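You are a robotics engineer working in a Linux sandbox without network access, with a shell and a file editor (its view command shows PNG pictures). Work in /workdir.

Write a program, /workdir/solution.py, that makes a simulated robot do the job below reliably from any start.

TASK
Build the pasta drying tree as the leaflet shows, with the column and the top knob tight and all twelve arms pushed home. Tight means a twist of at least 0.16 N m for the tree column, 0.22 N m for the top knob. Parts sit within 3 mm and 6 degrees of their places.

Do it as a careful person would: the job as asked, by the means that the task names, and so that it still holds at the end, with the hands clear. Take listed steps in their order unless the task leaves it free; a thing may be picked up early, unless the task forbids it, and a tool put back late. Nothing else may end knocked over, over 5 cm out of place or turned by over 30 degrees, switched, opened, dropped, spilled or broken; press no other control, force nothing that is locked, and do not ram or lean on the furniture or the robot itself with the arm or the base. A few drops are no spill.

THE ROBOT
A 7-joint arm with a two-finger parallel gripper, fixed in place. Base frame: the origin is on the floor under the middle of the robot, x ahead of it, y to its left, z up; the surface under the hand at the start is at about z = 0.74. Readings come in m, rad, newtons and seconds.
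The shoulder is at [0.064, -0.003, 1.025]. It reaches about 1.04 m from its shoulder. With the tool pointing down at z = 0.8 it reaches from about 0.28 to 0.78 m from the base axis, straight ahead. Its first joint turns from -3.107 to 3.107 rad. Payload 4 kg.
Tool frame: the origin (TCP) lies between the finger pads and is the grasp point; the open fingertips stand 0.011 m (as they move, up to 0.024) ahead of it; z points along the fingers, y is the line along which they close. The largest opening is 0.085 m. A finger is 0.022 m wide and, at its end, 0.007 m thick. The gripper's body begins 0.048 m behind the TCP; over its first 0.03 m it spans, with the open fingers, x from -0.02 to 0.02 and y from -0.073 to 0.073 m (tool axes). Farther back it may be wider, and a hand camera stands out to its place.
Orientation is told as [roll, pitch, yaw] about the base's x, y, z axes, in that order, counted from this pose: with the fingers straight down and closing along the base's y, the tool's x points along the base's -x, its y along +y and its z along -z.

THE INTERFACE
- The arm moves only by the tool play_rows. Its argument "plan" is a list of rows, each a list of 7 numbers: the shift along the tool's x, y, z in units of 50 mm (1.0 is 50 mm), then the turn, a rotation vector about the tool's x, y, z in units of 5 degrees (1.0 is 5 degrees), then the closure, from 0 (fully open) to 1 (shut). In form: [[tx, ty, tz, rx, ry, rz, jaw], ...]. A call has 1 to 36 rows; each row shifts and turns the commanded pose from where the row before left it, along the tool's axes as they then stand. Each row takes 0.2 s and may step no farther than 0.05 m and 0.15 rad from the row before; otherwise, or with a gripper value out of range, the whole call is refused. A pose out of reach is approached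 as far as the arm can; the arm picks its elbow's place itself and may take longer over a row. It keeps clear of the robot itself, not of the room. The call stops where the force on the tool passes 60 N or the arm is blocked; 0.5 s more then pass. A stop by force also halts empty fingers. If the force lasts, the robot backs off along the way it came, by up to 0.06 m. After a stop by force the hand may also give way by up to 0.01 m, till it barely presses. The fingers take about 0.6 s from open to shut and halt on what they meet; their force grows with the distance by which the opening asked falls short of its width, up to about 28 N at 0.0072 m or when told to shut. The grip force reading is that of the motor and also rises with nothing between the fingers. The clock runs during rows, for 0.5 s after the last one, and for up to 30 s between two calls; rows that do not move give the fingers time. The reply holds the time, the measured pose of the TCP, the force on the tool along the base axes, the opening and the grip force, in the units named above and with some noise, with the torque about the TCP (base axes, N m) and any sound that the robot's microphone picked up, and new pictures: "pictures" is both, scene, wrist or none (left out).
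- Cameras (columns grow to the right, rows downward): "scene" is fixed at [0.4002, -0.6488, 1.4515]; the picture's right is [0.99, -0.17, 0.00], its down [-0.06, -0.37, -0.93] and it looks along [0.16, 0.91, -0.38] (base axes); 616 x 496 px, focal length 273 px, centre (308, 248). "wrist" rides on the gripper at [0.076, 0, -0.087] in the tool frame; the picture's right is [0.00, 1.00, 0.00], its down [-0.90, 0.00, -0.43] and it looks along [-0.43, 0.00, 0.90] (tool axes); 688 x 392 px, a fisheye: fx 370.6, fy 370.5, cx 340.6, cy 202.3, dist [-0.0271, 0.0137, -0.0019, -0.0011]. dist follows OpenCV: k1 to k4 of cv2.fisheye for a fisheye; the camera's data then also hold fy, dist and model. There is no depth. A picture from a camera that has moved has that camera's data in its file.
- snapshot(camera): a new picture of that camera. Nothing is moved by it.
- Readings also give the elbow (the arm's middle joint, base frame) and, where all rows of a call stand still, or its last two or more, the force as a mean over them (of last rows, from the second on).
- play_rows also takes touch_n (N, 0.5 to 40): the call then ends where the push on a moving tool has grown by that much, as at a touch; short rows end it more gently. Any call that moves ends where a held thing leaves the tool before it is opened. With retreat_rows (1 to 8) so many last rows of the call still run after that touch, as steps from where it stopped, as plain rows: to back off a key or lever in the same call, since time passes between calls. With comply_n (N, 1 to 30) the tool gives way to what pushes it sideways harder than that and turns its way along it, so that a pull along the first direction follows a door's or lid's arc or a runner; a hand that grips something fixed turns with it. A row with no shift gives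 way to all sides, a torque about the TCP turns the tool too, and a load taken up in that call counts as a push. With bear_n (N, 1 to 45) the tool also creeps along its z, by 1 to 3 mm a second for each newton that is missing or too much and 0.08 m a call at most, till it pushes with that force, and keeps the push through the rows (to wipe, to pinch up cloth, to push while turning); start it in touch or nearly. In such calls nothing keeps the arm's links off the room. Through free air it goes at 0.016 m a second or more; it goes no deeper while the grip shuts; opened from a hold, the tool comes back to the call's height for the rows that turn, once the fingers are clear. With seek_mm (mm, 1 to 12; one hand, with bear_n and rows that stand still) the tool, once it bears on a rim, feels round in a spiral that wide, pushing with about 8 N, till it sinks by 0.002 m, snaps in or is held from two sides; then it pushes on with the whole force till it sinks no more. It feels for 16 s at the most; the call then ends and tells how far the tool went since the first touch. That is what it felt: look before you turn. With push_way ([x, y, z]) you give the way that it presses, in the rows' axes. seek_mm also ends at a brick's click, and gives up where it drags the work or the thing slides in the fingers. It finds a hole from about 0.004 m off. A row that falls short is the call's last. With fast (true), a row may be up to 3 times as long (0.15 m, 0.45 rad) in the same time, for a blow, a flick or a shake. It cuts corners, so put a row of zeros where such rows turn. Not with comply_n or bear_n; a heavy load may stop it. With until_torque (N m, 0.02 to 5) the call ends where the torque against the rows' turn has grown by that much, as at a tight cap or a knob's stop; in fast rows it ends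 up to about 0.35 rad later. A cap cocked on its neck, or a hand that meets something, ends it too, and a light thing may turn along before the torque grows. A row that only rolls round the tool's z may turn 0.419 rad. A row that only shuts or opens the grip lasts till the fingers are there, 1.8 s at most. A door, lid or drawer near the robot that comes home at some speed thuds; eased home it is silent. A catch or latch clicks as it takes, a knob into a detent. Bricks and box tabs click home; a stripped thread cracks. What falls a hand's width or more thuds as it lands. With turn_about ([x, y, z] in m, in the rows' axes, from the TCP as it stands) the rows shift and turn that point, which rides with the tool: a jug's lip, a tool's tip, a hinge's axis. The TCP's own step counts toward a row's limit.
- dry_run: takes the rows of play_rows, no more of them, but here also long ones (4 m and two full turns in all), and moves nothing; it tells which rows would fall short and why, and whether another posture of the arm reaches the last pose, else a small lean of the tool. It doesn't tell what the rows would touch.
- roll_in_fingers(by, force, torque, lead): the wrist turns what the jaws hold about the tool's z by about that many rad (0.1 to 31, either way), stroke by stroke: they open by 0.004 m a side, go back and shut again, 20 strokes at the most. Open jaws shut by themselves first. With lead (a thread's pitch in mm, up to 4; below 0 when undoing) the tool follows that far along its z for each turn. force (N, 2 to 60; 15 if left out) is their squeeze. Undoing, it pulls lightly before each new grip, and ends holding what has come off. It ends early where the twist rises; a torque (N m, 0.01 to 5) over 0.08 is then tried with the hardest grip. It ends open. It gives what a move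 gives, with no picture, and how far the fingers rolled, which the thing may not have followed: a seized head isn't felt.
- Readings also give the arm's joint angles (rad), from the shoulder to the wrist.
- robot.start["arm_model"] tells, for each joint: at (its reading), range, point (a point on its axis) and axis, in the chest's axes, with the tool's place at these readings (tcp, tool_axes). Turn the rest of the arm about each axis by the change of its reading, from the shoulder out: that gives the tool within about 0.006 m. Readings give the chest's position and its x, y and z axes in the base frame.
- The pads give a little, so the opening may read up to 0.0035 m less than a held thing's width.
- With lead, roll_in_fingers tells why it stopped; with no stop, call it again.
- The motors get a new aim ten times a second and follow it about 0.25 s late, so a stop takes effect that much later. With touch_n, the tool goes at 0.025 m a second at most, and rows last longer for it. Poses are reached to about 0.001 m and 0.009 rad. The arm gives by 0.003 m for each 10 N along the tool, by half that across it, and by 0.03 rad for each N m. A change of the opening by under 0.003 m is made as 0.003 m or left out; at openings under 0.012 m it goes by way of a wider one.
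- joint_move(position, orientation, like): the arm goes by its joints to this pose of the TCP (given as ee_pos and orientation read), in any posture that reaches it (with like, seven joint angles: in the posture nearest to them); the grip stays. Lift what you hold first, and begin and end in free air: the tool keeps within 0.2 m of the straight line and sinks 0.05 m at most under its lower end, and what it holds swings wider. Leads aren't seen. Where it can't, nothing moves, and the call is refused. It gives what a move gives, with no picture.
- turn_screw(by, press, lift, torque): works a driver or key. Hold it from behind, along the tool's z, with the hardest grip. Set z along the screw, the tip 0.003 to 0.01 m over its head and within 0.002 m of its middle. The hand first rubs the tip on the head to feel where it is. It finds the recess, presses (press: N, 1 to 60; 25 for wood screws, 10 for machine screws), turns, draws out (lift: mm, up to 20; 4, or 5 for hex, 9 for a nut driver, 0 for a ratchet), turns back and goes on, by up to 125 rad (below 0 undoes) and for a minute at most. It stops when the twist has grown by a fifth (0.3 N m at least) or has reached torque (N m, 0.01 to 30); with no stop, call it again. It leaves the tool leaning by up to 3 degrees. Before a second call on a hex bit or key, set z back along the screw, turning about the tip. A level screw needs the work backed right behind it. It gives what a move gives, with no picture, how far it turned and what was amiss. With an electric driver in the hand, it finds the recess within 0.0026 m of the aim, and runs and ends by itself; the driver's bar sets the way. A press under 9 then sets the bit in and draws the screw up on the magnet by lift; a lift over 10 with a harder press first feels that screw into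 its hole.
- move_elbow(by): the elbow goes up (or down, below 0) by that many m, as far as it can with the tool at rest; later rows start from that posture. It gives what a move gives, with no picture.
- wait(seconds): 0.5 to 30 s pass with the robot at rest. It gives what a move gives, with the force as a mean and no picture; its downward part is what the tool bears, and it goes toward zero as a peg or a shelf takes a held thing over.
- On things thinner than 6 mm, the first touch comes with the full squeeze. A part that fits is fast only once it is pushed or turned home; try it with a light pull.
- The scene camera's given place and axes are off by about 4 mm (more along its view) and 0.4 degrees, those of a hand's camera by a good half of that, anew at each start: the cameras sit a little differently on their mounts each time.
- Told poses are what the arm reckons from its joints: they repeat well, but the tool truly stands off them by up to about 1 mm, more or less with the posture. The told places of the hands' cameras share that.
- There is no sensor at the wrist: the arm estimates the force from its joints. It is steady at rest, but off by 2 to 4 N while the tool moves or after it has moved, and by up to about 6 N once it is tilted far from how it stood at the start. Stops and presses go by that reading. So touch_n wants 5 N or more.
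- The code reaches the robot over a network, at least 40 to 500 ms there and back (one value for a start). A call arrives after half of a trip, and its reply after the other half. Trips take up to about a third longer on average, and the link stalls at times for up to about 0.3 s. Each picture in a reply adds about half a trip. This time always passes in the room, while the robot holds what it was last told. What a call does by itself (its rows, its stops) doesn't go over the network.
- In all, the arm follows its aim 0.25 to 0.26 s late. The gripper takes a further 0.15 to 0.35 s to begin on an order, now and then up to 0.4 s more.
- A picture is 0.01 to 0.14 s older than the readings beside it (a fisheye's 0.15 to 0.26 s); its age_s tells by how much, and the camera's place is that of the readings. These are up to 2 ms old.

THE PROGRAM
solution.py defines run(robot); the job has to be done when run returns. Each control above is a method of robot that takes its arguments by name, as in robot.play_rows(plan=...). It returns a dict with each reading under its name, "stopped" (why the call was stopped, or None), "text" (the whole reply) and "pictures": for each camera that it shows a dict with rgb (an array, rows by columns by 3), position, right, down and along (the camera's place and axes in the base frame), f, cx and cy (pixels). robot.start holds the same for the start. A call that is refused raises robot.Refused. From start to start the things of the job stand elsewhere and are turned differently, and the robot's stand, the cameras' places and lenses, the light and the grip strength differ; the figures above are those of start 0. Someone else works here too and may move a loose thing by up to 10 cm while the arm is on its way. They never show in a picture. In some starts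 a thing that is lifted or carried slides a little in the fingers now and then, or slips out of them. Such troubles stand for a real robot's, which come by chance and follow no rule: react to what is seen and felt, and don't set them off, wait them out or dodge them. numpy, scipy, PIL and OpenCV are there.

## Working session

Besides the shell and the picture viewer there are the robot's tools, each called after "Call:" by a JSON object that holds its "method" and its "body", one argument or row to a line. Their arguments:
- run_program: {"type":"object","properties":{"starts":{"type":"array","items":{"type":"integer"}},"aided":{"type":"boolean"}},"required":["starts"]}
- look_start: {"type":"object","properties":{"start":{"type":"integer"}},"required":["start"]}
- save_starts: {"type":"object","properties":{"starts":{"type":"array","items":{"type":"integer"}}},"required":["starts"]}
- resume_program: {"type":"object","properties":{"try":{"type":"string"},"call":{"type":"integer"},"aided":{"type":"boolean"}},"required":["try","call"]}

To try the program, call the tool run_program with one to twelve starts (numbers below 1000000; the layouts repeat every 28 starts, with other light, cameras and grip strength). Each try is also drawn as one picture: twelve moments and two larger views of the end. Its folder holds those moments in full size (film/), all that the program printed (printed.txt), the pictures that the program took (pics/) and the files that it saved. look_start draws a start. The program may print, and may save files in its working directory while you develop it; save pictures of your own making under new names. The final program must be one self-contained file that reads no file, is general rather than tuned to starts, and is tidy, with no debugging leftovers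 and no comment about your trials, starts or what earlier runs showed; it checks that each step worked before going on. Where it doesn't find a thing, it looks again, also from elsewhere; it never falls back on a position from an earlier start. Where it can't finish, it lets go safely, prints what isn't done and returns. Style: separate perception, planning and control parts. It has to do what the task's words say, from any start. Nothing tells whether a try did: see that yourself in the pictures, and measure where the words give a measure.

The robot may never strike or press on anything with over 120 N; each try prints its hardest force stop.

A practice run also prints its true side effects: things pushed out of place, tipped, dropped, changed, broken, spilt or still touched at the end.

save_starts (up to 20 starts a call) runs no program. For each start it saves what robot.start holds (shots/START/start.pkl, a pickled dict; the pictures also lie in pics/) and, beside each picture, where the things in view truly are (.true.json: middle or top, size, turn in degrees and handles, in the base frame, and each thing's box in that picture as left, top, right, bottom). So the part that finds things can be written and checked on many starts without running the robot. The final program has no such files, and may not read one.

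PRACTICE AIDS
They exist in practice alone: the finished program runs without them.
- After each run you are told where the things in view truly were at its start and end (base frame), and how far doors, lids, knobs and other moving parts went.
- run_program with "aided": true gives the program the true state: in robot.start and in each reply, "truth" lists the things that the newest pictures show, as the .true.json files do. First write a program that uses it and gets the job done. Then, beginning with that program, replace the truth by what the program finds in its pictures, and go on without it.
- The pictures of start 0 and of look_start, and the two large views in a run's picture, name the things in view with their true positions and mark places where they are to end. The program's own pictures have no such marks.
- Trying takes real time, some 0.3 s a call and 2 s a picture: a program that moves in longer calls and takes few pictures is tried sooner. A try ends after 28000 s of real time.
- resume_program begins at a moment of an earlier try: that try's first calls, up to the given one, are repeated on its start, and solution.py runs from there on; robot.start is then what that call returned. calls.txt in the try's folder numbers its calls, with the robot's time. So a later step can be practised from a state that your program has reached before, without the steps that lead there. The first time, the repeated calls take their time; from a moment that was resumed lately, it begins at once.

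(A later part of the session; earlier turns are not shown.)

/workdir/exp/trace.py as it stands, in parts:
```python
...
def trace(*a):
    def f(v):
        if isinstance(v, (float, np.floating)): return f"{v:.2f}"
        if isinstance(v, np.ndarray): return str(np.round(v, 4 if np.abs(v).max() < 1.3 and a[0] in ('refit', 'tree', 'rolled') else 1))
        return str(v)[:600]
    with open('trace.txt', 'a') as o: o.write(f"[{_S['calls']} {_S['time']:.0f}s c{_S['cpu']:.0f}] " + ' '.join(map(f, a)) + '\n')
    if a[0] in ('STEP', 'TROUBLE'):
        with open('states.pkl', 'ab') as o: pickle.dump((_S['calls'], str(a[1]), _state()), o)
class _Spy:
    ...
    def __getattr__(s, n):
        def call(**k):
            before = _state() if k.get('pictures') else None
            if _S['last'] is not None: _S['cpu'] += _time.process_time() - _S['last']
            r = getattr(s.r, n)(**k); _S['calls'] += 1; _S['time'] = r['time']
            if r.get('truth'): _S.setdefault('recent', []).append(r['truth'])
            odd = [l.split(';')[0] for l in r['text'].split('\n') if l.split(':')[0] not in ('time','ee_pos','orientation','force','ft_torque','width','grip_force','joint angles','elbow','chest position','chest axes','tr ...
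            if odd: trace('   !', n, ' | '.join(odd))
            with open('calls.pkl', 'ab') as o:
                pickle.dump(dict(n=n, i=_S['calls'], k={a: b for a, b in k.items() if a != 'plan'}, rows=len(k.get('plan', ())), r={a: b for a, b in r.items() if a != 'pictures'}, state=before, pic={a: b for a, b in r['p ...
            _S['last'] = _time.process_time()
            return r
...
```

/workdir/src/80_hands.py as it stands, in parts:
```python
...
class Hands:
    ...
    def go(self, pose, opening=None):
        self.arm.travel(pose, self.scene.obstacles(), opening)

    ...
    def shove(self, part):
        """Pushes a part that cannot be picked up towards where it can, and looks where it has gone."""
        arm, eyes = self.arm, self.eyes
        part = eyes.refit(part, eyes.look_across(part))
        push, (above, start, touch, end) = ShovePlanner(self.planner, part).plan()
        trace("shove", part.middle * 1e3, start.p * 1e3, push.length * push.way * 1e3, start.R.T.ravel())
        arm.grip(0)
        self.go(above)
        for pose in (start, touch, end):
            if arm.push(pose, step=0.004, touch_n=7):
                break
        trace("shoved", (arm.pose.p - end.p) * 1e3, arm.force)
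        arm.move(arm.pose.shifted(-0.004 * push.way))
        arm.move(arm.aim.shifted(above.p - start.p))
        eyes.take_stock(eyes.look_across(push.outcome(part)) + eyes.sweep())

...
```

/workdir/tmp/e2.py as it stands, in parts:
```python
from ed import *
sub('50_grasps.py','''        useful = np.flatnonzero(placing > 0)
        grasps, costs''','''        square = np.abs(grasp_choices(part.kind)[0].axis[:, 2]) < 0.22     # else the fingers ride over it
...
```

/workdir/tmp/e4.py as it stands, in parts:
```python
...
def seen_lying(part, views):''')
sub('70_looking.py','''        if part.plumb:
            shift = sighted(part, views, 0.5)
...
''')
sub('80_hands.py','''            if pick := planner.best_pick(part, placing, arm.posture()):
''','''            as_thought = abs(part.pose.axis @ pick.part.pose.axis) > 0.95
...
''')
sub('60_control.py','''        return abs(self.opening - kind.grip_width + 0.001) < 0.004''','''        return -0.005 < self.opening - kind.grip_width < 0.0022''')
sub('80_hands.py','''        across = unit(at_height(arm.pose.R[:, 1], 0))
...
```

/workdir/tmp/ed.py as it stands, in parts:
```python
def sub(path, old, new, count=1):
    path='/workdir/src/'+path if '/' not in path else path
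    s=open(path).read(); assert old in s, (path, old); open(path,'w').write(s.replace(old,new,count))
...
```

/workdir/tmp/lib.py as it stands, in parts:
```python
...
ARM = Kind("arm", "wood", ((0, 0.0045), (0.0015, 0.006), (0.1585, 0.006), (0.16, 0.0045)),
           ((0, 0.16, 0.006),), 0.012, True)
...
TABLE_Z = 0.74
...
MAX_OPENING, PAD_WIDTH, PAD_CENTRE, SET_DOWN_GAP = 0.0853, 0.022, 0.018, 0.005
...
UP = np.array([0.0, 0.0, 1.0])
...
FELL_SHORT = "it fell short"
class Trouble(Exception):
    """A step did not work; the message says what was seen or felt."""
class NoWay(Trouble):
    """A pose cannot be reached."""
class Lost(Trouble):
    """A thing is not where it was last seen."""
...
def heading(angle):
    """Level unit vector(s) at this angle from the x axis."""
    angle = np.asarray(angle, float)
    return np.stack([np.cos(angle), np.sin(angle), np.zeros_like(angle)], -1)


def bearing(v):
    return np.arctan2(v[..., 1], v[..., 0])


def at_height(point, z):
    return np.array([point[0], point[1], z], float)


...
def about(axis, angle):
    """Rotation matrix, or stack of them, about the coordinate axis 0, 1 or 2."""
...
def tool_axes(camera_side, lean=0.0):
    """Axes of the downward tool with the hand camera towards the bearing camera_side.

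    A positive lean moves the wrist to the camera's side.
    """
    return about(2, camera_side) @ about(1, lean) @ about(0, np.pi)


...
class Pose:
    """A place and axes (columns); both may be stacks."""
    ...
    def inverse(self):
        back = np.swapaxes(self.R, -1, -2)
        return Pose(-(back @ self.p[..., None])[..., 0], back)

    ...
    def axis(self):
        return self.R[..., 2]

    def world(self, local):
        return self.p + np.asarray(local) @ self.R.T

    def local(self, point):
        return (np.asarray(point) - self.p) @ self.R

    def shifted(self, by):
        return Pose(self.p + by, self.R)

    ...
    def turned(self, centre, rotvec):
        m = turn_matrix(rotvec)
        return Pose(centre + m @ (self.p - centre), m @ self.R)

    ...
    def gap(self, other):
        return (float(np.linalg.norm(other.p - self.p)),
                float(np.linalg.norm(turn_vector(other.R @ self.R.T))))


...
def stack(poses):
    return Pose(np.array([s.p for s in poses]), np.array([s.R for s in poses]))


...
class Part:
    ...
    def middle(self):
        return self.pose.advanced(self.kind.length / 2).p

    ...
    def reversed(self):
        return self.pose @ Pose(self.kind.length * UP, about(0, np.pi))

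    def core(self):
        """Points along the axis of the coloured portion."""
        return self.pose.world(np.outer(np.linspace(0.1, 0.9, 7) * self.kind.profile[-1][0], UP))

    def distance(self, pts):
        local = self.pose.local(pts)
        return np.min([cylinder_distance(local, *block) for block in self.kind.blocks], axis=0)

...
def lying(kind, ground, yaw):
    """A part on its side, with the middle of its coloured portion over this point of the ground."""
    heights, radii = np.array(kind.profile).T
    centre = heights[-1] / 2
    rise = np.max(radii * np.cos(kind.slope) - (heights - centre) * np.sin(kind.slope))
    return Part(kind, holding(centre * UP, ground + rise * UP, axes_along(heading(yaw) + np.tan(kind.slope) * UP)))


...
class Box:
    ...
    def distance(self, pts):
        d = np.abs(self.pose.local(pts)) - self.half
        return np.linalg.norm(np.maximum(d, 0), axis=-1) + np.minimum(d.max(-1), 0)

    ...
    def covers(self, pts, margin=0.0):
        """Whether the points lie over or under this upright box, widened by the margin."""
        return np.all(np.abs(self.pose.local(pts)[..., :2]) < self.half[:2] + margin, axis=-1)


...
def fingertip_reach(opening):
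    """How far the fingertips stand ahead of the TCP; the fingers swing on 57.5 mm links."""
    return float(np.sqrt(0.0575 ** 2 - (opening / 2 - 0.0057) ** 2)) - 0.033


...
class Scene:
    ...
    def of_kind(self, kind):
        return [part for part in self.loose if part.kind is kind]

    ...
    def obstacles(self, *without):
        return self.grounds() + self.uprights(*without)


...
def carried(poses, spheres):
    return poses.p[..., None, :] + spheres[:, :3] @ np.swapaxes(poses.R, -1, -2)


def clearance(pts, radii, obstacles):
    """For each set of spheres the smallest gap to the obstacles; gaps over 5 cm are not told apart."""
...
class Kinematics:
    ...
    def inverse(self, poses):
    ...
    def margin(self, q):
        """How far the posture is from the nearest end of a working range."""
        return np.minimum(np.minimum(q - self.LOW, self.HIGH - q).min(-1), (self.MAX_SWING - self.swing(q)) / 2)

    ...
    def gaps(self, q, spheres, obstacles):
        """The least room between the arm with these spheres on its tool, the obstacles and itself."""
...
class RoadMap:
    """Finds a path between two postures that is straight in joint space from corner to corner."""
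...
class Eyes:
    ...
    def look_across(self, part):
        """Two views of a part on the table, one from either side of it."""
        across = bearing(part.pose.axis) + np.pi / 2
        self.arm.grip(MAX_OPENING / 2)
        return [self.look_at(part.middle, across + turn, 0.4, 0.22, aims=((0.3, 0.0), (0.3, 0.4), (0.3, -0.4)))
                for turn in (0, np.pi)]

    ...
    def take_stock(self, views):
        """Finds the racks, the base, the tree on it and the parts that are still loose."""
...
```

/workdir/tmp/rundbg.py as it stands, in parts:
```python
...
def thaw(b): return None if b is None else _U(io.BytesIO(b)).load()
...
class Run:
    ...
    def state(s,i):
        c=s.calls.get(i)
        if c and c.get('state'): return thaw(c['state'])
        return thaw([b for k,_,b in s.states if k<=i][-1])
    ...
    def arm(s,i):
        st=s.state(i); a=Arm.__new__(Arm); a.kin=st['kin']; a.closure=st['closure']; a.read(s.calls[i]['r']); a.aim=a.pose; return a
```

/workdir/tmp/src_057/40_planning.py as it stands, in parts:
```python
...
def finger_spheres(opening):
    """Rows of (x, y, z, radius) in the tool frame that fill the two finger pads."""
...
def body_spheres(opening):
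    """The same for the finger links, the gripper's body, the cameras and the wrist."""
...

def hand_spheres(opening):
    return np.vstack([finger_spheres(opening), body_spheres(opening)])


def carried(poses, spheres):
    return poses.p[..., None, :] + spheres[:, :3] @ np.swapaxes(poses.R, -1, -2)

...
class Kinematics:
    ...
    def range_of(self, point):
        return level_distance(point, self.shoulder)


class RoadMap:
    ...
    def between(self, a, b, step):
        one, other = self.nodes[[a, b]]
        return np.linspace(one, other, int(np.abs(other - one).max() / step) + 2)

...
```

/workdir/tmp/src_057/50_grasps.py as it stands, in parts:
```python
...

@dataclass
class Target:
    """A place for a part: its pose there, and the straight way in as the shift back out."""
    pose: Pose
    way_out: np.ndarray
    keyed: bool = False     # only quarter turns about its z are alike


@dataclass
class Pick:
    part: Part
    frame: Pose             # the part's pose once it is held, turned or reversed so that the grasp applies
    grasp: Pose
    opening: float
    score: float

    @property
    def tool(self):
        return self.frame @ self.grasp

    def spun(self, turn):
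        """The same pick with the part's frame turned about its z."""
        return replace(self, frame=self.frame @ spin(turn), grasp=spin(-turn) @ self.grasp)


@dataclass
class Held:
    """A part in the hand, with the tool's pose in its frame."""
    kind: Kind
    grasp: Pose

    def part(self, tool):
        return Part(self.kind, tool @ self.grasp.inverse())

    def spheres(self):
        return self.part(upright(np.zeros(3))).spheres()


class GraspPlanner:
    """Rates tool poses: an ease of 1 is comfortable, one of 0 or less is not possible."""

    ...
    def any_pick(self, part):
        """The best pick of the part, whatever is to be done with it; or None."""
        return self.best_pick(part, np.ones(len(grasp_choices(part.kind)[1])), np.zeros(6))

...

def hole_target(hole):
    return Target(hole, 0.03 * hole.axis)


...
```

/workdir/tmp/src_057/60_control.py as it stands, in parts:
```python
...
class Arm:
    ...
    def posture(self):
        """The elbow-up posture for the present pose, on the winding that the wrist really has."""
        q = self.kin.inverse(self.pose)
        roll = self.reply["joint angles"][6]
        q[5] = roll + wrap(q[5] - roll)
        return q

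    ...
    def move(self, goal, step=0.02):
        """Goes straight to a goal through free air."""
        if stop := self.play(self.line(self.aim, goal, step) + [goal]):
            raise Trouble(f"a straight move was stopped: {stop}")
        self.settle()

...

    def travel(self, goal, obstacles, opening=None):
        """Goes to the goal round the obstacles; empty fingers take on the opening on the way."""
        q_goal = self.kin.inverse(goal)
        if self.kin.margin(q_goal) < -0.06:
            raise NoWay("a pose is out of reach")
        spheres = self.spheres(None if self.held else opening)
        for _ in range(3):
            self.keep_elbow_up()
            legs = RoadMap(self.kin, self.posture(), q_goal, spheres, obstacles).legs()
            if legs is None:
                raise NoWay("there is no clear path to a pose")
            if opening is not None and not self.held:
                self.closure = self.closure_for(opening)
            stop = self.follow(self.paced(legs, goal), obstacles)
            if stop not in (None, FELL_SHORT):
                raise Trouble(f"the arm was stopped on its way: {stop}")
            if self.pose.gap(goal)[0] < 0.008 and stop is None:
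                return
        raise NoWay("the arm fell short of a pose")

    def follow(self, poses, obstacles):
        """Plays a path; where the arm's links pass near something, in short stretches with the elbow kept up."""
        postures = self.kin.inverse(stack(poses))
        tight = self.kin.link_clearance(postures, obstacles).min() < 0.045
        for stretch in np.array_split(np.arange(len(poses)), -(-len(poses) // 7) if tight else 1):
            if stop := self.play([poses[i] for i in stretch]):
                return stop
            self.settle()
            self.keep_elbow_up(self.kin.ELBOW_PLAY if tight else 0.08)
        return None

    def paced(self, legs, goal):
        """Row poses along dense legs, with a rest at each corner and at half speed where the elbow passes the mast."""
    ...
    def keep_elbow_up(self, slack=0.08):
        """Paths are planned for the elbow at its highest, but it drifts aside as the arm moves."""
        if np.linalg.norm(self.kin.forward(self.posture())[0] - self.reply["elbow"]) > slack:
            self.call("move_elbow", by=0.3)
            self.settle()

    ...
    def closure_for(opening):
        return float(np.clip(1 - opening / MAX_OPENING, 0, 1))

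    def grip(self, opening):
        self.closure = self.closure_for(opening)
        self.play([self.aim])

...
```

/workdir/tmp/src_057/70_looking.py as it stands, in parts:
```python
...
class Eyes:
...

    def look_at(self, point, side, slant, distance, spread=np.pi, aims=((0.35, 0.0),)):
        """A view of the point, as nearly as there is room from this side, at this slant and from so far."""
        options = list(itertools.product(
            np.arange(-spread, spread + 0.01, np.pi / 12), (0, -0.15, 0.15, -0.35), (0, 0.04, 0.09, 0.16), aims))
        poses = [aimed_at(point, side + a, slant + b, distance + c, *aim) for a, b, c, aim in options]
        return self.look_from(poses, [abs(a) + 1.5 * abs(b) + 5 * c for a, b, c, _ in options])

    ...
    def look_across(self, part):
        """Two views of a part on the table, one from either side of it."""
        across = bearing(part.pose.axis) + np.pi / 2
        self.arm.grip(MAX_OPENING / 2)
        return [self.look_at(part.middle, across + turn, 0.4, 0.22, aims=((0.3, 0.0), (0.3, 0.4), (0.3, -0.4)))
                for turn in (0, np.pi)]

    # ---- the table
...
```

```bash
cd /workdir/tmp && python3 - <<'E'
from ed import *
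sub('/workdir/exp/trace.py',"4 if np.abs(v).max() < 1.3","4 if v.size and np.abs(v).max() < 1.3")
sub('/workdir/exp/trace.py',"not in ('time',","not in ('stops so far','time',")
sub('40_planning.py','''def hand_spheres(opening):
    return np.vstack([finger_spheres(opening), body_spheres(opening)])
''','''def hand_spheres(opening):
    """The same for the whole hand, with the space that the fingers sweep as they shut."""
    across = np.linspace(-1, 1, int(opening / 0.012) + 2) * max(opening / 2 - 0.003, 0)
    swept = [(0, y, fingertip_reach(2 * abs(y)) - s, 0.01) for y in across for s in (0.01, 0.028)]
    return np.vstack([finger_spheres(opening), swept, body_spheres(opening)])
''')
sub('60_control.py','''raise Trouble(f"the arm was stopped on its way: {stop}")''','''raise Lost(f"something is in the robot's way ({stop})")''')
between('50_grasps.py','@dataclass\nclass Push:','def hole_target(hole):','''@dataclass
class Push:
    """The fingertips meet a part at this point and set out this way, along an arc of this length and turn."""
    point: np.ndarray
    way: np.ndarray
    length: float
    turn: float = 0.0

    def travel(self, share):
        """How far the point has come after this share of the push."""
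        angle = share * self.turn
        return share * self.length * np.sinc(angle / (2 * np.pi)) * about(2, angle / 2) @ self.way

    def outcome(self, part, share=1.0):
        return replace(part, pose=part.pose.turned(self.point, share * self.turn * UP).shifted(self.travel(share)))


class ShovePlanner:
    """Plans how the shut fingers push a part over the ground, out of a corner or into reach."""

    RUN_UP, LIFT, LEVER = 0.007, 0.05, 0.055

    def __init__(self, planner, part):
        self.planner, self.part = planner, part
        marks = np.arange(-0.006, 0.0061, 0.001)
        nudges = np.array(list(itertools.product(marks, marks, [0.0])))
        room = np.minimum(planner.room(part, stack([part.pose.shifted(nudge) for nudge in nudges])), 0)
        best = np.argmax(room - 0.2 * np.linalg.norm(nudges, axis=1))
        self.nudge, self.least_room = nudges[best], room[best] - 0.001

    def pushes(self):
        """Pushes on the side of the part; if it lies, longer ones on its ends; on an arm, ones that swing it."""
        part, kind = self.part, self.part.kind
        for eighth in range(0, 8, 1 if part.standing else 2):
            way = heading(bearing(part.pose.R[:, 0 if part.standing else 2]) + eighth * np.pi / 4)
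            on_end = not part.standing and eighth % 4 == 0
            reach = kind.length / 2 * part.pose.axis * (1 - eighth / 2) if on_end else kind.radius * way
            for length in (0.03, 0.06, 0.09, 0.12, 0.16, 0.21)[:None if on_end else 3]:
                yield Push(part.middle - reach, way, length)
            if kind is ARM and not on_end:
                for end, length in itertools.product((-1, 1), (0.03, 0.05, 0.08)):
                    lever = end * self.LEVER * part.pose.axis
                    turn = np.copysign(length / np.hypot(self.LEVER, kind.length / 2), np.cross(lever, way)[2])
                    yield Push(part.middle - reach + lever, way, length, turn)

    def passable(self, push):
        """Whether the part gets no deeper into anything; nudge takes it out of what it leans on."""
        poses = stack([push.outcome(self.part, share).pose.shifted(self.nudge) for share in np.linspace(0.1, 1, 10)])
        return self.planner.room(self.part, poses).min() > self.least_room

    def planner_after(self, moved):
        scene = self.planner.scene
        loose = [moved if part is self.part else part for part in scene.loose]
        return GraspPlanner(self.planner.kin, replace(scene, loose=loose))

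    def worth(self, push):
        """How easy the part is to pick up afterwards, or else how near it is; less the length of the push."""
        moved = push.outcome(self.part)
        pick = self.planner_after(moved).any_pick(moved)
        merit = np.clip(pick.score, -1, 0.8) if pick else -2 - 3 * self.planner.kin.range_of(moved.middle)
        return merit - 2 * push.length

    def touching(self, push):
        """Tool poses in which the shut fingertips touch the part, and their costs; flat and centred is best."""
        part, point, way, poses, costs = self.part, push.point, push.way, [], []
        fingers, side = finger_spheres(0.0), np.cross(UP, way)
        ground = part.pose.p[2] if part.standing else max(TABLE_Z, point[2] - part.kind.radius)
        for lean, eighth, quarter in itertools.product((0.0, 0.25, 0.5, 0.8, 1.1), range(8), range(4)):
            R = tool_axes(bearing(way) + eighth * np.pi / 4, lean) @ about(2, quarter * np.pi / 2)
            pts = fingers[:, :3] @ R.T
            tip = pts[pts[:, 2] < pts[:, 2].min() + 0.006]
            place = at_height(point - ((tip @ way).max() + 0.0035) * way, ground + 0.006 - tip[:, 2].min())
            left, right = (tip @ side).max() + 0.001, (tip @ side).min() - 0.001
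            poses += [Pose(place - aside * side, R) for aside in ((left + right) / 2, left, right)]
            costs += [0.1 * lean + 0.8 * (eighth % 2) + edge for edge in (0.0, 0.4, 0.4)]
        return stack(poses), np.array(costs)

    def path(self, push):
        """The tool's poses for a push: above its start, at its start, from the touch on; None if there is no room."""
        start = -self.RUN_UP * push.way
        steps = [start + self.LIFT * UP, start] + [0.003 * push.way + push.travel(s) for s in np.linspace(0, 1, 5)]
        leaving = [steps[-1] - 0.004 * push.way + rise * UP for rise in (0, self.LIFT)]
        poses, costs = self.touching(push)
        ease = self.planner.ease([(poses.shifted(self.nudge + step), 0.0) for step in steps + leaving], [self.part])
        best = poses[np.argmax(np.where(ease > 0, ease - costs, -np.inf))]
        return [best.shifted(step) for step in steps] if ease.max() > 0 else None

    def options(self):
        """The pushes for which there is room, best first, each with its worth and its path."""
        rated = [(self.worth(push), push) for push in self.pushes() if self.passable(push)]
        for worth, push in sorted(rated, key=lambda pair: -pair[0]):
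            if path := self.path(push):
                yield worth, push, path

    def plan(self):
        """The best push and its path."""
        for _, push, path in self.options():
            return push, path
        raise Lost(f"the {self.part.kind.name} lies where it can neither be picked up nor pushed away")


''')
between('80_hands.py','        push, (above, start, touch, end) =','        eyes.take_stock(eyes.look_across(push.outcome','''        push, (above, *path) = ShovePlanner(self.planner, part).plan()
        trace("shove", part.middle * 1e3, path[0].p * 1e3, push.length * push.way * 1e3, push.turn, path[0].R.T.ravel())
        arm.grip(0)
        self.go(above)
        for pose in path:
            if arm.push(pose, step=0.004, touch_n=7):
                break
        trace("shoved", (arm.pose.p - path[-1].p) * 1e3, arm.force)
        arm.move(arm.pose.shifted(-0.004 * push.way))
        arm.move(arm.aim.shifted(above.p - path[0].p))
''')
E
cd .. && ./build.sh && cd tmp && cat > t_s3.py <<'E'
from rundbg import *
import time
lib.trace=lambda *a:None
def fix(sc):
    return sc
def show(pl,a,verbose=True):
    for k in range(5):
        t0=time.time()
        if p:=pl.any_pick(a):
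            if verbose: print('  free',round(p.score,2))
            return k
        sp=ShovePlanner(pl,a)
        try: push,p=sp.plan()
        except Lost as e:
            if verbose: print('  ',e)
            return -1-k
        if verbose: print('  at',a.middle.round(3),round(np.degrees(bearing(a.pose.axis))),'start',p[1].p,'shift',push.length*push.way,'turn',round(push.turn,2),'axis',p[1].axis.round(2),'x',p[1].R[:,0].round(2),'%.1fs'%(time.time()-t0))
        a.pose=push.outcome(a).pose
    return 9
if __name__=='__main__':
    r=Run('058_start26')
    for call in (250,288):
        st=r.state(call); sc=st['scene']; pl=GraspPlanner(st['kin'],sc)
        a=max(sc.of_kind(ARM),key=lambda a:a.middle[0])
        for w,push,path in ShovePlanner(pl,a).options(): print(round(w,2),push.way.round(2),push.length,round(push.turn,2),path[1].axis.round(2))
        show(pl,a)
E
time python3 t_s3.py
```

```text
0.7 [-0.98 -0.18  0.  ] 0.05 -0.52 [ 0.47  0.09 -0.88]
0.64 [0.98 0.18 0.  ] 0.08 0.82 [ 0.47  0.09 -0.88]
0.45 [0.98 0.18 0.  ] 0.05 0.52 [ 0.47  0.09 -0.88]
-0.02 [-0.98 -0.18  0.  ] 0.08 -0.82 [ 0.47  0.09 -0.88]
-4.48 [-0.98 -0.18  0.  ] 0.03 -0.31 [ 0.47  0.09 -0.88]
-4.51 [-0.18  0.98  0.  ] 0.03 0.0 [ 0.47  0.09 -0.88]
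-4.52 [ 0.18 -0.98  0.  ] 0.03 0.0 [ 0.47  0.09 -0.88]
-4.55 [0.98 0.18 0.  ] 0.03 0.31 [ 0.47  0.09 -0.88]
-4.55 [0.98 0.18 0.  ] 0.03 -0.31 [ 0.47  0.09 -0.88]
-4.58 [-0.18  0.98  0.  ] 0.06 0.0 [ 0.47  0.09 -0.88]
-4.59 [ 0.18 -0.98  0.  ] 0.06 0.0 [ 0.47  0.09 -0.88]
-4.61 [0.98 0.18 0.  ] 0.03 0.0 [ 0.47  0.09 -0.88]
-4.66 [ 0.18 -0.98  0.  ] 0.09 0.0 [ 0.47  0.09 -0.88]
-4.73 [ 0.18 -0.98  0.  ] 0.12 0.0 [ 0.47  0.09 -0.88]
-4.84 [ 0.18 -0.98  0.  ] 0.16 0.0 [ 0.47  0.09 -0.88]
  at [0.869 0.124 0.746] 101 start [0.8953 0.073  0.7679] shift [-0.0491 -0.0092  0.    ] turn -0.52 axis [ 0.47  0.09 -0.88] x [0.86 0.16 0.48] 2.6s
  free 1.02
-4.49 [-0.98 -0.18  0.  ] 0.03 0.31 [ 0.47  0.09 -0.88]
-4.49 [-0.98 -0.18  0.  ] 0.03 -0.31 [ 0.47  0.09 -0.88]
-4.53 [ 0.18 -0.98  0.  ] 0.03 0.0 [ 0.27  0.4  -0.88]
-4.56 [0.98 0.18 0.  ] 0.03 0.31 [ 0.47  0.09 -0.88]
-4.59 [ 0.18 -0.98  0.  ] 0.06 0.0 [ 0.27  0.4  -0.88]
-4.63 [0.98 0.18 0.  ] 0.05 0.52 [ 0.47  0.09 -0.88]
-4.66 [ 0.18 -0.98  0.  ] 0.09 0.0 [ 0.27  0.4  -0.88]
-4.73 [ 0.18 -0.98  0.  ] 0.12 0.0 [ 0.27  0.4  -0.88]
-4.83 [ 0.18 -0.98  0.  ] 0.16 0.0 [ 0.27  0.4  -0.88]
  at [0.867 0.156 0.746] 101 start [0.871  0.2038 0.7659] shift [-0.0295 -0.0055  0.    ] turn 0.31 axis [ 0.47  0.09 -0.88] x [-0.18  0.98  0.  ] 2.1s
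  at [0.855 0.15  0.746] 118 start [0.8581 0.089  0.7679] shift [0.044  0.0237 0.    ] turn 0.52 axis [ 0.42  0.23 -0.88] x [-0.77 -0.42 -0.48] 3.6s
  free 1.01
real	0m15.559s
user	0m13.655s
sys	0m0.841s
```

```bash
cd /workdir/tmp && python3 - <<'E'
from ed import *
sub('50_grasps.py','''            costs += [0.1 * lean + 0.8 * (eighth % 2) + edge for edge in (0.0, 0.4, 0.4)]
        return stack(poses), np.array(costs)
''','''            overhang = max(-R[:, 2] @ way, 0)
            costs += [0.1 * lean + 0.6 * overhang + 0.8 * (eighth % 2) + edge for edge in (0.0, 0.4, 0.4)]
        poses, hand = stack(poses), np.vstack([fingers, body_spheres(0.0)])
        free = clearance(carried(poses, hand) - self.RUN_UP * way, hand[:, 3], [part]) > 0.003
        return poses[free], np.array(costs)[free]
''')
E
cd .. && ./build.sh && cd tmp && python3 t_s3.py | tail -22 && cat > t_s4.py <<'E'
from t_s3 import *
import sys,collections
rng=np.random.default_rng(int(sys.argv[1])); tally=collections.Counter(); t0=time.time()
names=['047_start14','047_start15','051_start16','051_start17','053_start18','053_start19','054_start20','054_start21','055_start22','055_start23','056_start24','058_start26','058_start27']
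for name in names[int(sys.argv[1])%2::2]:
    r=Run(name); st=[thaw(b) for k,n,b in r.states if n.startswith('making room')][0]; sc=st['scene']; pl=GraspPlanner(st['kin'],sc)
    homes=[a.middle for a in sc.of_kind(ARM)]
    done=0
    while done<int(sys.argv[2]):
        p=at_height(homes[rng.integers(len(homes))]+rng.uniform(0,0.16)*heading(rng.uniform(0,7)),TABLE_Z)
        a=lying(ARM,p,rng.uniform(0,np.pi)); sc.loose=[a]
        if pl.room(a,stack([a.pose]))[0]<0 or not sc.table.covers(p) or any(k.covers(a.core()).any() for k in sc.racks): continue
        done+=1; p0=a.middle.round(3); y0=round(np.degrees(bearing(a.pose.axis)))
        k=show(pl,a,False); tally[k]+=1
        if k<0 or k>1: print(name,k,p0,y0,'range',st['kin'].range_of(p0).round(2),'->',a.middle.round(3),round(np.degrees(bearing(a.pose.axis))),'table',sc.table.pose.local(p0).round(2)[:2],sc.table.half[:2].round(2),'leaflet',sc.leaflet.distance(a.core()).min().round(3),flush=True)
print(tally,time.time()-t0)
E
(timeout 560 python3 t_s4.py 0 60 > o0.txt 2>&1 &) ; timeout 560 python3 t_s4.py 1 60 > o1.txt 2>&1; sleep 15; cat o0.txt o1.txt
```

```text
-4.55 [0.98 0.18 0.  ] 0.03 0.31 [ 0.47  0.09 -0.88]
-4.55 [0.98 0.18 0.  ] 0.03 -0.31 [ 0.47  0.09 -0.88]
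-4.58 [-0.18  0.98  0.  ] 0.06 0.0 [ 0.47  0.09 -0.88]
-4.59 [ 0.18 -0.98  0.  ] 0.06 0.0 [ 0.47  0.09 -0.88]
-4.61 [0.98 0.18 0.  ] 0.03 0.0 [ 0.47  0.09 -0.88]
-4.66 [ 0.18 -0.98  0.  ] 0.09 0.0 [ 0.47  0.09 -0.88]
-4.73 [ 0.18 -0.98  0.  ] 0.12 0.0 [ 0.47  0.09 -0.88]
-4.84 [ 0.18 -0.98  0.  ] 0.16 0.0 [ 0.47  0.09 -0.88]
  at [0.869 0.124 0.746] 101 start [0.8953 0.073  0.7679] shift [-0.0491 -0.0092  0.    ] turn -0.52 axis [ 0.47  0.09 -0.88] x [0.86 0.16 0.48] 3.4s
  free 1.02
-4.49 [-0.98 -0.18  0.  ] 0.03 0.31 [ 0.47  0.09 -0.88]
-4.49 [-0.98 -0.18  0.  ] 0.03 -0.31 [ 0.47  0.09 -0.88]
-4.53 [ 0.18 -0.98  0.  ] 0.03 0.0 [ 0.27  0.4  -0.88]
-4.56 [0.98 0.18 0.  ] 0.03 0.31 [ 0.47  0.09 -0.88]
-4.59 [ 0.18 -0.98  0.  ] 0.06 0.0 [ 0.27  0.4  -0.88]
-4.63 [0.98 0.18 0.  ] 0.05 0.52 [ 0.47  0.09 -0.88]
-4.66 [ 0.18 -0.98  0.  ] 0.09 0.0 [ 0.27  0.4  -0.88]
-4.73 [ 0.18 -0.98  0.  ] 0.12 0.0 [ 0.27  0.4  -0.88]
-4.83 [ 0.18 -0.98  0.  ] 0.16 0.0 [ 0.27  0.4  -0.88]
  at [0.867 0.156 0.746] 101 start [0.871  0.2038 0.7659] shift [-0.0295 -0.0055  0.    ] turn 0.31 axis [ 0.47  0.09 -0.88] x [-0.18  0.98  0.  ] 2.4s
  at [0.855 0.15  0.746] 118 start [0.8554 0.0876 0.7659] shift [0.044  0.0237 0.    ] turn 0.52 axis [ 0.42  0.23 -0.88] x [-0.47  0.88  0.  ] 4.0s
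  free 1.01
051_start16 2 [-0.517  0.542  0.746] 86 range 0.79 -> [-0.407  0.543  0.746] 115 table [-0.03  0.64] [0.35 0.7 ] leaflet 0.587
054_start20 -1 [ 0.76  -0.189  0.746] 81 range 0.72 -> [ 0.76  -0.189  0.746] 81 table [ 0.19 -0.21] [0.35 0.7 ] leaflet 0.031
055_start22 9 [0.219 0.879 0.746] 164 range 0.89 -> [0.305 0.855 0.746] 164 table [0.1 0.5] [0.35 0.7 ] leaflet 0.289
055_start22 -3 [0.91  0.306 0.746] 19 range 0.9 -> [0.967 0.325 0.746] 19 table [ 0.18 -0.4 ] [0.35 0.7 ] leaflet 0.046
055_start22 -4 [0.882 0.286 0.746] 120 range 0.87 -> [0.836 0.364 0.746] 120 table [ 0.15 -0.39] [0.35 0.7 ] leaflet 0.012
047_start15 9 [0.132 0.93  0.746] 171 range 0.93 -> [0.28  0.906 0.746] 171 table [0.12 0.49] [0.35 0.7 ] leaflet 0.359
051_start17 9 [0.548 0.722 0.746] 148 range 0.87 -> [0.518 0.757 0.746] -177 table [-0.04  0.65] [0.35 0.7 ] leaflet 0.728
054_start21 -2 [0.936 0.192 0.746] 135 range 0.9 -> [0.942 0.204 0.746] 153 table [ 0.16 -0.5 ] [0.35 0.71] leaflet 0.017
Counter({0: 337, 1: 20, 9: 2, -2: 1}) 119.6837911605835
```

```bash
cd /workdir/tmp && cat o0.txt | tail -2; python3 - <<'E'
from ed import *
sub('50_grasps.py','''        """How easy the part is to pick up afterwards, or else how near it is; less the length of the push."""
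        moved = push.outcome(self.part)
        pick = self.planner_after(moved).any_pick(moved)
        merit = np.clip(pick.score, -1, 0.8) if pick else -2 - 3 * self.planner.kin.range_of(moved.middle)
        return merit - 2 * push.length
''','''        """How easy the part is to pick up afterwards, or else how near it lets the wrist stay; less the push's length."""
        moved = push.outcome(self.part)
        pick = self.planner_after(moved).any_pick(moved)
        wrists = moved.middle + np.outer((-0.23, 0.23), moved.pose.axis)
        merit = np.clip(pick.score, -1, 0.8) if pick else -2 - 3 * self.planner.kin.range_of(wrists).min()
        return merit - 2 * push.length
''')
E
cd .. && ./build.sh && cd tmp && cat > t_s5.py <<'E'
from t_s3 import *
for name,p,y in (('054_start20',(0.76,-0.189),81),('055_start22',(0.219,0.879),164),('055_start22',(0.91,0.306),19),('055_start22',(0.882,0.286),120),('047_start15',(0.132,0.93),171),('051_start17',(0.548,0.722),148),('054_start21',(0.936,0.192),135)):
    r=Run(name); st=[thaw(b) for k,n,b in r.states if n.startswith('making room')][0]; sc=st['scene']; pl=GraspPlanner(st['kin'],sc)
    a=lying(ARM,at_height(p,TABLE_Z),np.radians(y)); sc.loose=[a]; print(name,p,y); show(pl,a)
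    im=np.full((700,700,3),255,np.uint8)
    def px(p): return tuple(np.round([350-(p[1]-a0[1])*1000,350-(p[0]-a0[0])*1000]).astype(int))
E
python3 t_s5.py
```

```text
058_start27 2 [ 0.98  -0.012  0.746] 75 range 0.92 -> [0.934 0.009 0.746] 46 table [ 0.01 -0.57] [0.35 0.7 ] leaflet 0.106
Counter({0: 402, 1: 12, 2: 2, -1: 1, 9: 1, -3: 1, -4: 1}) 142.56037020683289
054_start20 (0.76, -0.189) 81
   the arm lies where it can neither be picked up nor pushed away
055_start22 (0.219, 0.879) 164
  at [0.219 0.879 0.746] 164 start [0.1662 0.8634 0.7623] shift [0.0083 0.0288 0.    ] turn -0.31 axis [-0.43  0.78 -0.45] x [-0.22  0.4   0.89] 6.9s
  at [0.226 0.89  0.746] 146 start [0.2784 0.8692 0.766 ] shift [-0.0277 -0.0416  0.    ] turn -0.52 axis [ 0.4  0.6 -0.7] x [0.39 0.58 0.72] 5.8s
  free 1.03
055_start22 (0.91, 0.306) 19
  at [0.91  0.306 0.746] 19 start [0.815  0.264  0.7659] shift [0.0284 0.0098 0.    ] turn 0.0 axis [ 0.45  0.16 -0.88] x [-0.33  0.95  0.  ] 2.5s
  at [0.938 0.316 0.746] 19 start [0.8451 0.2689 0.766 ] shift [0.0284 0.0098 0.    ] turn 0.0 axis [ 0.31  0.64 -0.7 ] x [0.31 0.63 0.72] 2.7s
   the arm lies where it can neither be picked up nor pushed away
055_start22 (0.882, 0.286) 120
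  at [0.882 0.286 0.746] 120 start [0.911  0.1982 0.7629] shift [-0.015  0.026  0.   ] turn 0.0 axis [ 0.69 -0.19 -0.7 ] x [-0.26 -0.97  0.  ] 3.7s
   the arm lies where it can neither be picked up nor pushed away
047_start15 (0.132, 0.93) 171
  at [0.132 0.93  0.746] 171 start [0.2243 0.9116 0.766 ] shift [-0.0296  0.0047  0.    ] turn 0.0 axis [ 0.11  0.71 -0.7 ] x [0.11 0.69 0.72] 6.1s
  at [0.102 0.935 0.746] 171 start [0.0428 0.9099 0.7629] shift [0.0047 0.0296 0.    ] turn -0.31 axis [ 0.11  0.71 -0.7 ] x [-0.99  0.16  0.  ] 8.7s
  at [0.108 0.946 0.746] 153 start [0.0533 0.941  0.7623] shift [0.0135 0.0268 0.    ] turn -0.31 axis [-0.28  0.85 -0.45] x [-0.14  0.43  0.89] 5.9s
   the arm lies where it can neither be picked up nor pushed away
051_start17 (0.548, 0.722) 148
  at [0.548 0.722 0.746] 148 start [0.5731 0.6715 0.766 ] shift [0.0159 0.0254 0.    ] turn 0.31 axis [ 0.7   0.16 -0.7 ] x [-0.68 -0.16 -0.72] 2.5s
  at [0.551 0.735 0.746] 166 start [0.5969 0.6907 0.766 ] shift [0.0074 0.0291 0.    ] turn 0.31 axis [ 0.18  0.7  -0.7 ] x [0.17 0.68 0.72] 2.3s
  at [0.551 0.748 0.746] -177 start [0.4575 0.7323 0.766 ] shift [0.0299 0.0018 0.    ] turn 0.0 axis [-0.04  0.72 -0.7 ] x [-0.04  0.7   0.72] 1.9s
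  at [0.581 0.749 0.746] -177 start [0.4875 0.7341 0.766 ] shift [0.0299 0.0018 0.    ] turn 0.0 axis [-0.04  0.72 -0.7 ] x [-0.04  0.7   0.72] 1.5s
  at [0.611 0.751 0.746] -177 start [0.5133 0.7329 0.7629] shift [0.0299 0.0018 0.    ] turn 0.0 axis [-0.04  0.72 -0.7 ] x [1.   0.06 0.  ] 1.3s
054_start21 (0.936, 0.192) 135
  at [0.936 0.192 0.746] 135 start [0.9495 0.1341 0.7623] shift [0.0212 0.0212 0.    ] turn 0.31 axis [ 0.63  0.63 -0.45] x [0.32 0.32 0.89] 2.2s
   the arm lies where it can neither be picked up nor pushed away
```

```bash
cd /workdir/tmp && python3 - <<'E'
from ed import *
between('50_grasps.py','    def planner_after(self, moved):','    def touching(self, push):','''    def after(self, push):
        """The planner for the scene as the push would leave it."""
        scene, moved = self.planner.scene, push.outcome(self.part)
        loose = [moved if part is self.part else part for part in scene.loose]
        return ShovePlanner(GraspPlanner(self.planner.kin, replace(scene, loose=loose)), moved)

    def merit(self):
        """How easy the part is to pick up; if it cannot be, less than STUCK by how far the wrist has to reach."""
        if pick := self.planner.any_pick(self.part):
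            return np.clip(pick.score, -1, 0.8)
        wrists = self.part.middle + np.outer((-0.23, 0.23), self.part.pose.axis)
        return self.STUCK - 3 * self.planner.kin.range_of(wrists).min()

''')
between('50_grasps.py','    def options(self):','        raise Lost(f"the {self.part.kind.name} lies where','''    def options(self):
        """The pushes for which there is room, best first, each with its path and the merit that it leads to."""
        rated = [(push, self.after(push).merit()) for push in self.pushes() if self.passable(push)]
        for push, merit in sorted(rated, key=lambda pair: 2 * pair[0].length - pair[1]):
            if path := self.path(push):
                yield push, path, merit

    def plan(self):
        """A push with its path: one that frees the part, by itself or with a second one, or else one that helps."""
        options = []
        for push, path, merit in self.options():
            if merit > self.STUCK or any(second[2] > self.STUCK for second in
                                         itertools.islice(self.after(push).options(), 1)):
                return push, path
            options += [(push, path)] * bool(merit > self.merit() + 0.03)
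        if options:
            return options[0]
''')
sub('50_grasps.py','    RUN_UP, LIFT, LEVER = 0.007, 0.05, 0.055','    RUN_UP, LIFT, LEVER, STUCK = 0.007, 0.05, 0.055, -2.0')
between('50_grasps.py','    def plan(self):','        raise Lost(f"the {self.part.kind.name} lies where','''    def one_push_frees(self):
        best = next(self.options(), None)
        return best is not None and best[2] > self.STUCK

    def plan(self):
        """A push with its path: one that frees the part, by itself or with a second one, or else one that helps."""
        helpful, now = [], self.merit()
        for push, path, merit in self.options():
            if merit > self.STUCK or self.after(push).one_push_frees():
                return push, path
            if merit > now + 0.03:
                helpful.append((push, path))
        if helpful:
            return helpful[0]
''')
E
sed -i 's/^        for w,push,path in Shove.*$//' t_s3.py; cd .. && ./build.sh && cd tmp && time python3 t_s3.py && time python3 t_s5.py
```

```text
  at [0.869 0.124 0.746] 101 start [0.8953 0.073  0.7679] shift [-0.0491 -0.0092  0.    ] turn -0.52 axis [ 0.47  0.09 -0.88] x [0.86 0.16 0.48] 4.7s
  free 1.02
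  at [0.867 0.156 0.746] 101 start [0.871  0.2038 0.7659] shift [-0.0295 -0.0055  0.    ] turn 0.31 axis [ 0.47  0.09 -0.88] x [-0.18  0.98  0.  ] 14.1s
  at [0.855 0.15  0.746] 118 start [0.8554 0.0876 0.7659] shift [0.044  0.0237 0.    ] turn 0.52 axis [ 0.42  0.23 -0.88] x [-0.47  0.88  0.  ] 7.4s
  free 1.01
054_start20 (0.76, -0.189) 81
   the arm lies where it can neither be picked up nor pushed away
055_start22 (0.219, 0.879) 164
  at [0.219 0.879 0.746] 164 start [0.1662 0.8634 0.7623] shift [0.0083 0.0288 0.    ] turn -0.31 axis [-0.43  0.78 -0.45] x [-0.22  0.4   0.89] 10.9s
  at [0.226 0.89  0.746] 146 start [0.2784 0.8692 0.766 ] shift [-0.0277 -0.0416  0.    ] turn -0.52 axis [ 0.4  0.6 -0.7] x [0.39 0.58 0.72] 3.0s
  free 1.03
055_start22 (0.91, 0.306) 19
   the arm lies where it can neither be picked up nor pushed away
055_start22 (0.882, 0.286) 120
   the arm lies where it can neither be picked up nor pushed away
047_start15 (0.132, 0.93) 171
  at [0.132 0.93  0.746] 171 start [0.2243 0.9116 0.766 ] shift [-0.0889  0.0141  0.    ] turn 0.0 axis [ 0.11  0.71 -0.7 ] x [0.11 0.69 0.72] 67.8s
   the arm lies where it can neither be picked up nor pushed away
051_start17 (0.548, 0.722) 148
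  at [0.548 0.722 0.746] 148 start [0.5731 0.6715 0.766 ] shift [0.0159 0.0254 0.    ] turn 0.31 axis [ 0.7   0.16 -0.7 ] x [-0.68 -0.16 -0.72] 5.0s
  at [0.551 0.735 0.746] 166 start [0.4576 0.7473 0.7679] shift [ 0.0291 -0.0074  0.    ] turn 0.0 axis [ 0.12  0.46 -0.88] x [-0.22 -0.85 -0.48] 8.0s
  at [0.58  0.727 0.746] 166 start [0.5834 0.7386 0.766 ] shift [-0.0222 -0.0872  0.    ] turn 0.0 axis [ 0.18  0.7  -0.7 ] x [0.17 0.68 0.72] 3.1s
  free 0.81
054_start21 (0.936, 0.192) 135
  at [0.936 0.192 0.746] 135 start [0.9495 0.1341 0.7623] shift [0.0212 0.0212 0.    ] turn 0.31 axis [ 0.63  0.63 -0.45] x [0.32 0.32 0.89] 17.3s
   the arm lies where it can neither be picked up nor pushed away
real	0m27.599s
user	0m15.904s
sys	0m1.287s

real	2m49.307s
user	1m51.103s
sys	0m0.904s
```

```bash
cd /workdir/tmp && cat > t_s6.py <<'E'
from t_s3 import *
name,p,y='054_start20',(0.76,-0.189),81
r=Run(name); st=[thaw(b) for k,n,b in r.states if n.startswith('making room')][0]; sc=st['scene']; pl=GraspPlanner(st['kin'],sc)
a=lying(ARM,at_height(p,TABLE_Z),np.radians(y)); sc.loose=[a]
T=sc.table.pose
print('dowel',T.local(a.pose.p).round(3),T.local(a.reversed().p).round(3))
L=sc.leaflet; print('leaflet',[T.local(L.pose.world((0,s*0.21,-0.15))).round(3) for s in (-1,1)])
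for k in sc.racks: print('rack',[T.local(k.pose.world((s*0.13,t*0.06,0)))[:2].round(3) for s in (-1,1) for t in (-1,1)])
print('shoulder',T.local(sc.shoulder))
sp=ShovePlanner(pl,a)
for push in sp.pushes(): print((push.way@T.R).round(2),push.length,round(push.turn,2),sp.passable(push),sp.passable(push) and sp.path(push) is not None)
E
python3 t_s6.py
```

```text
dowel [ 0.173 -0.287  0.006] [ 0.197 -0.129  0.006]
leaflet [array([ 0.127, -0.44 , -0.001]), array([ 0.149, -0.02 , -0.001])]
rack [array([0.036, 0.127]), array([-0.084,  0.123]), array([0.03 , 0.387]), array([-0.09 ,  0.383])]
rack [array([-0.012, -0.454]), array([-0.132, -0.454]), array([-0.012, -0.194]), array([-0.132, -0.194])]
shoulder [-0.516  -0.024   0.2849]
[0.15 0.99 0.  ] 0.03 0.0 True False
[0.15 0.99 0.  ] 0.06 0.0 True False
[0.15 0.99 0.  ] 0.09 0.0 True False
[0.15 0.99 0.  ] 0.12 0.0 True False
[0.15 0.99 0.  ] 0.16 0.0 True False
[0.15 0.99 0.  ] 0.21 0.0 True False
[-0.99  0.15  0.  ] 0.03 0.0 False False
[-0.99  0.15  0.  ] 0.06 0.0 False False
[-0.99  0.15  0.  ] 0.09 0.0 False False
[-0.99  0.15  0.  ] 0.03 -0.31 False False
[-0.99  0.15  0.  ] 0.05 -0.52 False False
[-0.99  0.15  0.  ] 0.08 -0.82 False False
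[-0.99  0.15  0.  ] 0.03 0.31 True False
[-0.99  0.15  0.  ] 0.05 0.52 False False
[-0.99  0.15  0.  ] 0.08 0.82 False False
[-0.15 -0.99  0.  ] 0.03 0.0 True False
[-0.15 -0.99  0.  ] 0.06 0.0 True False
[-0.15 -0.99  0.  ] 0.09 0.0 True False
[-0.15 -0.99  0.  ] 0.12 0.0 True False
[-0.15 -0.99  0.  ] 0.16 0.0 True False
[-0.15 -0.99  0.  ] 0.21 0.0 True False
[ 0.99 -0.15  0.  ] 0.03 0.0 True False
[ 0.99 -0.15  0.  ] 0.06 0.0 True False
[ 0.99 -0.15  0.  ] 0.09 0.0 True False
[ 0.99 -0.15  0.  ] 0.03 0.31 True False
[ 0.99 -0.15  0.  ] 0.05 0.52 True False
[ 0.99 -0.15  0.  ] 0.08 0.82 True False
[ 0.99 -0.15  0.  ] 0.03 -0.31 True False
[ 0.99 -0.15  0.  ] 0.05 -0.52 True False
[ 0.99 -0.15  0.  ] 0.08 -0.82 False False
```

```bash
cd /workdir/tmp && python3 - <<'E'
from ed import *
between('60_control.py','    def travel(self, goal, obstacles, opening=None):','    def follow(self','''    def travel(self, goal, obstacles, opening=None):
        """Goes to the goal round the obstacles; empty fingers take on the opening on the way, or there if it is narrow."""
        q_goal, opening = self.kin.inverse(goal), None if self.held else opening
        if self.kin.margin(q_goal) < -0.06:
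            raise NoWay("a pose is out of reach")
        narrow = self.kin.gaps(self.posture()[None], self.spheres(opening), obstacles)[0] < 0.002
        spheres = self.spheres(None if narrow else opening)
        for _ in range(3):
            self.keep_elbow_up()
            legs = RoadMap(self.kin, self.posture(), q_goal, spheres, obstacles).legs()
            if legs is None:
                raise NoWay("there is no clear path to a pose")
            if opening and not narrow:
                self.closure = self.closure_for(opening)
            stop = self.follow(self.paced(legs, goal), obstacles)
            if stop not in (None, FELL_SHORT):
                raise Lost(f"something is in the robot's way ({stop})")
            if self.pose.gap(goal)[0] < 0.008 and stop is None:
                break
        else:
            raise NoWay("the arm fell short of a pose")
        if opening and narrow:
            trace("   opens late")
            self.grip(opening)

''')
sub('60_control.py','"""Goes to the goal round the obstacles; empty fingers take on the opening on the way, or there if it is narrow."""',
 '''"""Goes to the goal round the obstacles.

        Empty fingers take on the opening on the way, or at the goal if the start is too narrow for that.
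        """''')
sub('70_looking.py','''    def look_at(self, point, side, slant, distance, spread=np.pi, aims=((0.35, 0.0),)):''','''    def look_at(self, point, side, slant, distance, spread=np.pi, aims=((0.35, 0.0),), opening=None):''')
sub('70_looking.py','''[abs(a) + 1.5 * abs(b) + 5 * c for a, b, c, _ in options])''','''[abs(a) + 1.5 * abs(b) + 5 * c for a, b, c, _ in options], opening)''')
sub('70_looking.py','''        across = bearing(part.pose.axis) + np.pi / 2
        self.arm.grip(MAX_OPENING / 2)
        return [self.look_at(part.middle, across + turn, 0.4, 0.22, aims=((0.3, 0.0), (0.3, 0.4), (0.3, -0.4)))
                for turn in (0, np.pi)]
''','''        across, aims = bearing(part.pose.axis) + np.pi / 2, ((0.3, 0.0), (0.3, 0.4), (0.3, -0.4))
        return [self.look_at(part.middle, across + turn, 0.4, 0.22, aims=aims, opening=MAX_OPENING / 2)
                for turn in (0, np.pi)]
''')
E
cd .. && ./build.sh final && python3 tmp/lint.py; ./build.sh; grep -n "grip(0)" src/*.py
```

```text
2818 lines
src/80_hands.py:87:        arm.grip(0)
src/80_hands.py:105:        self.arm.grip(0)
```

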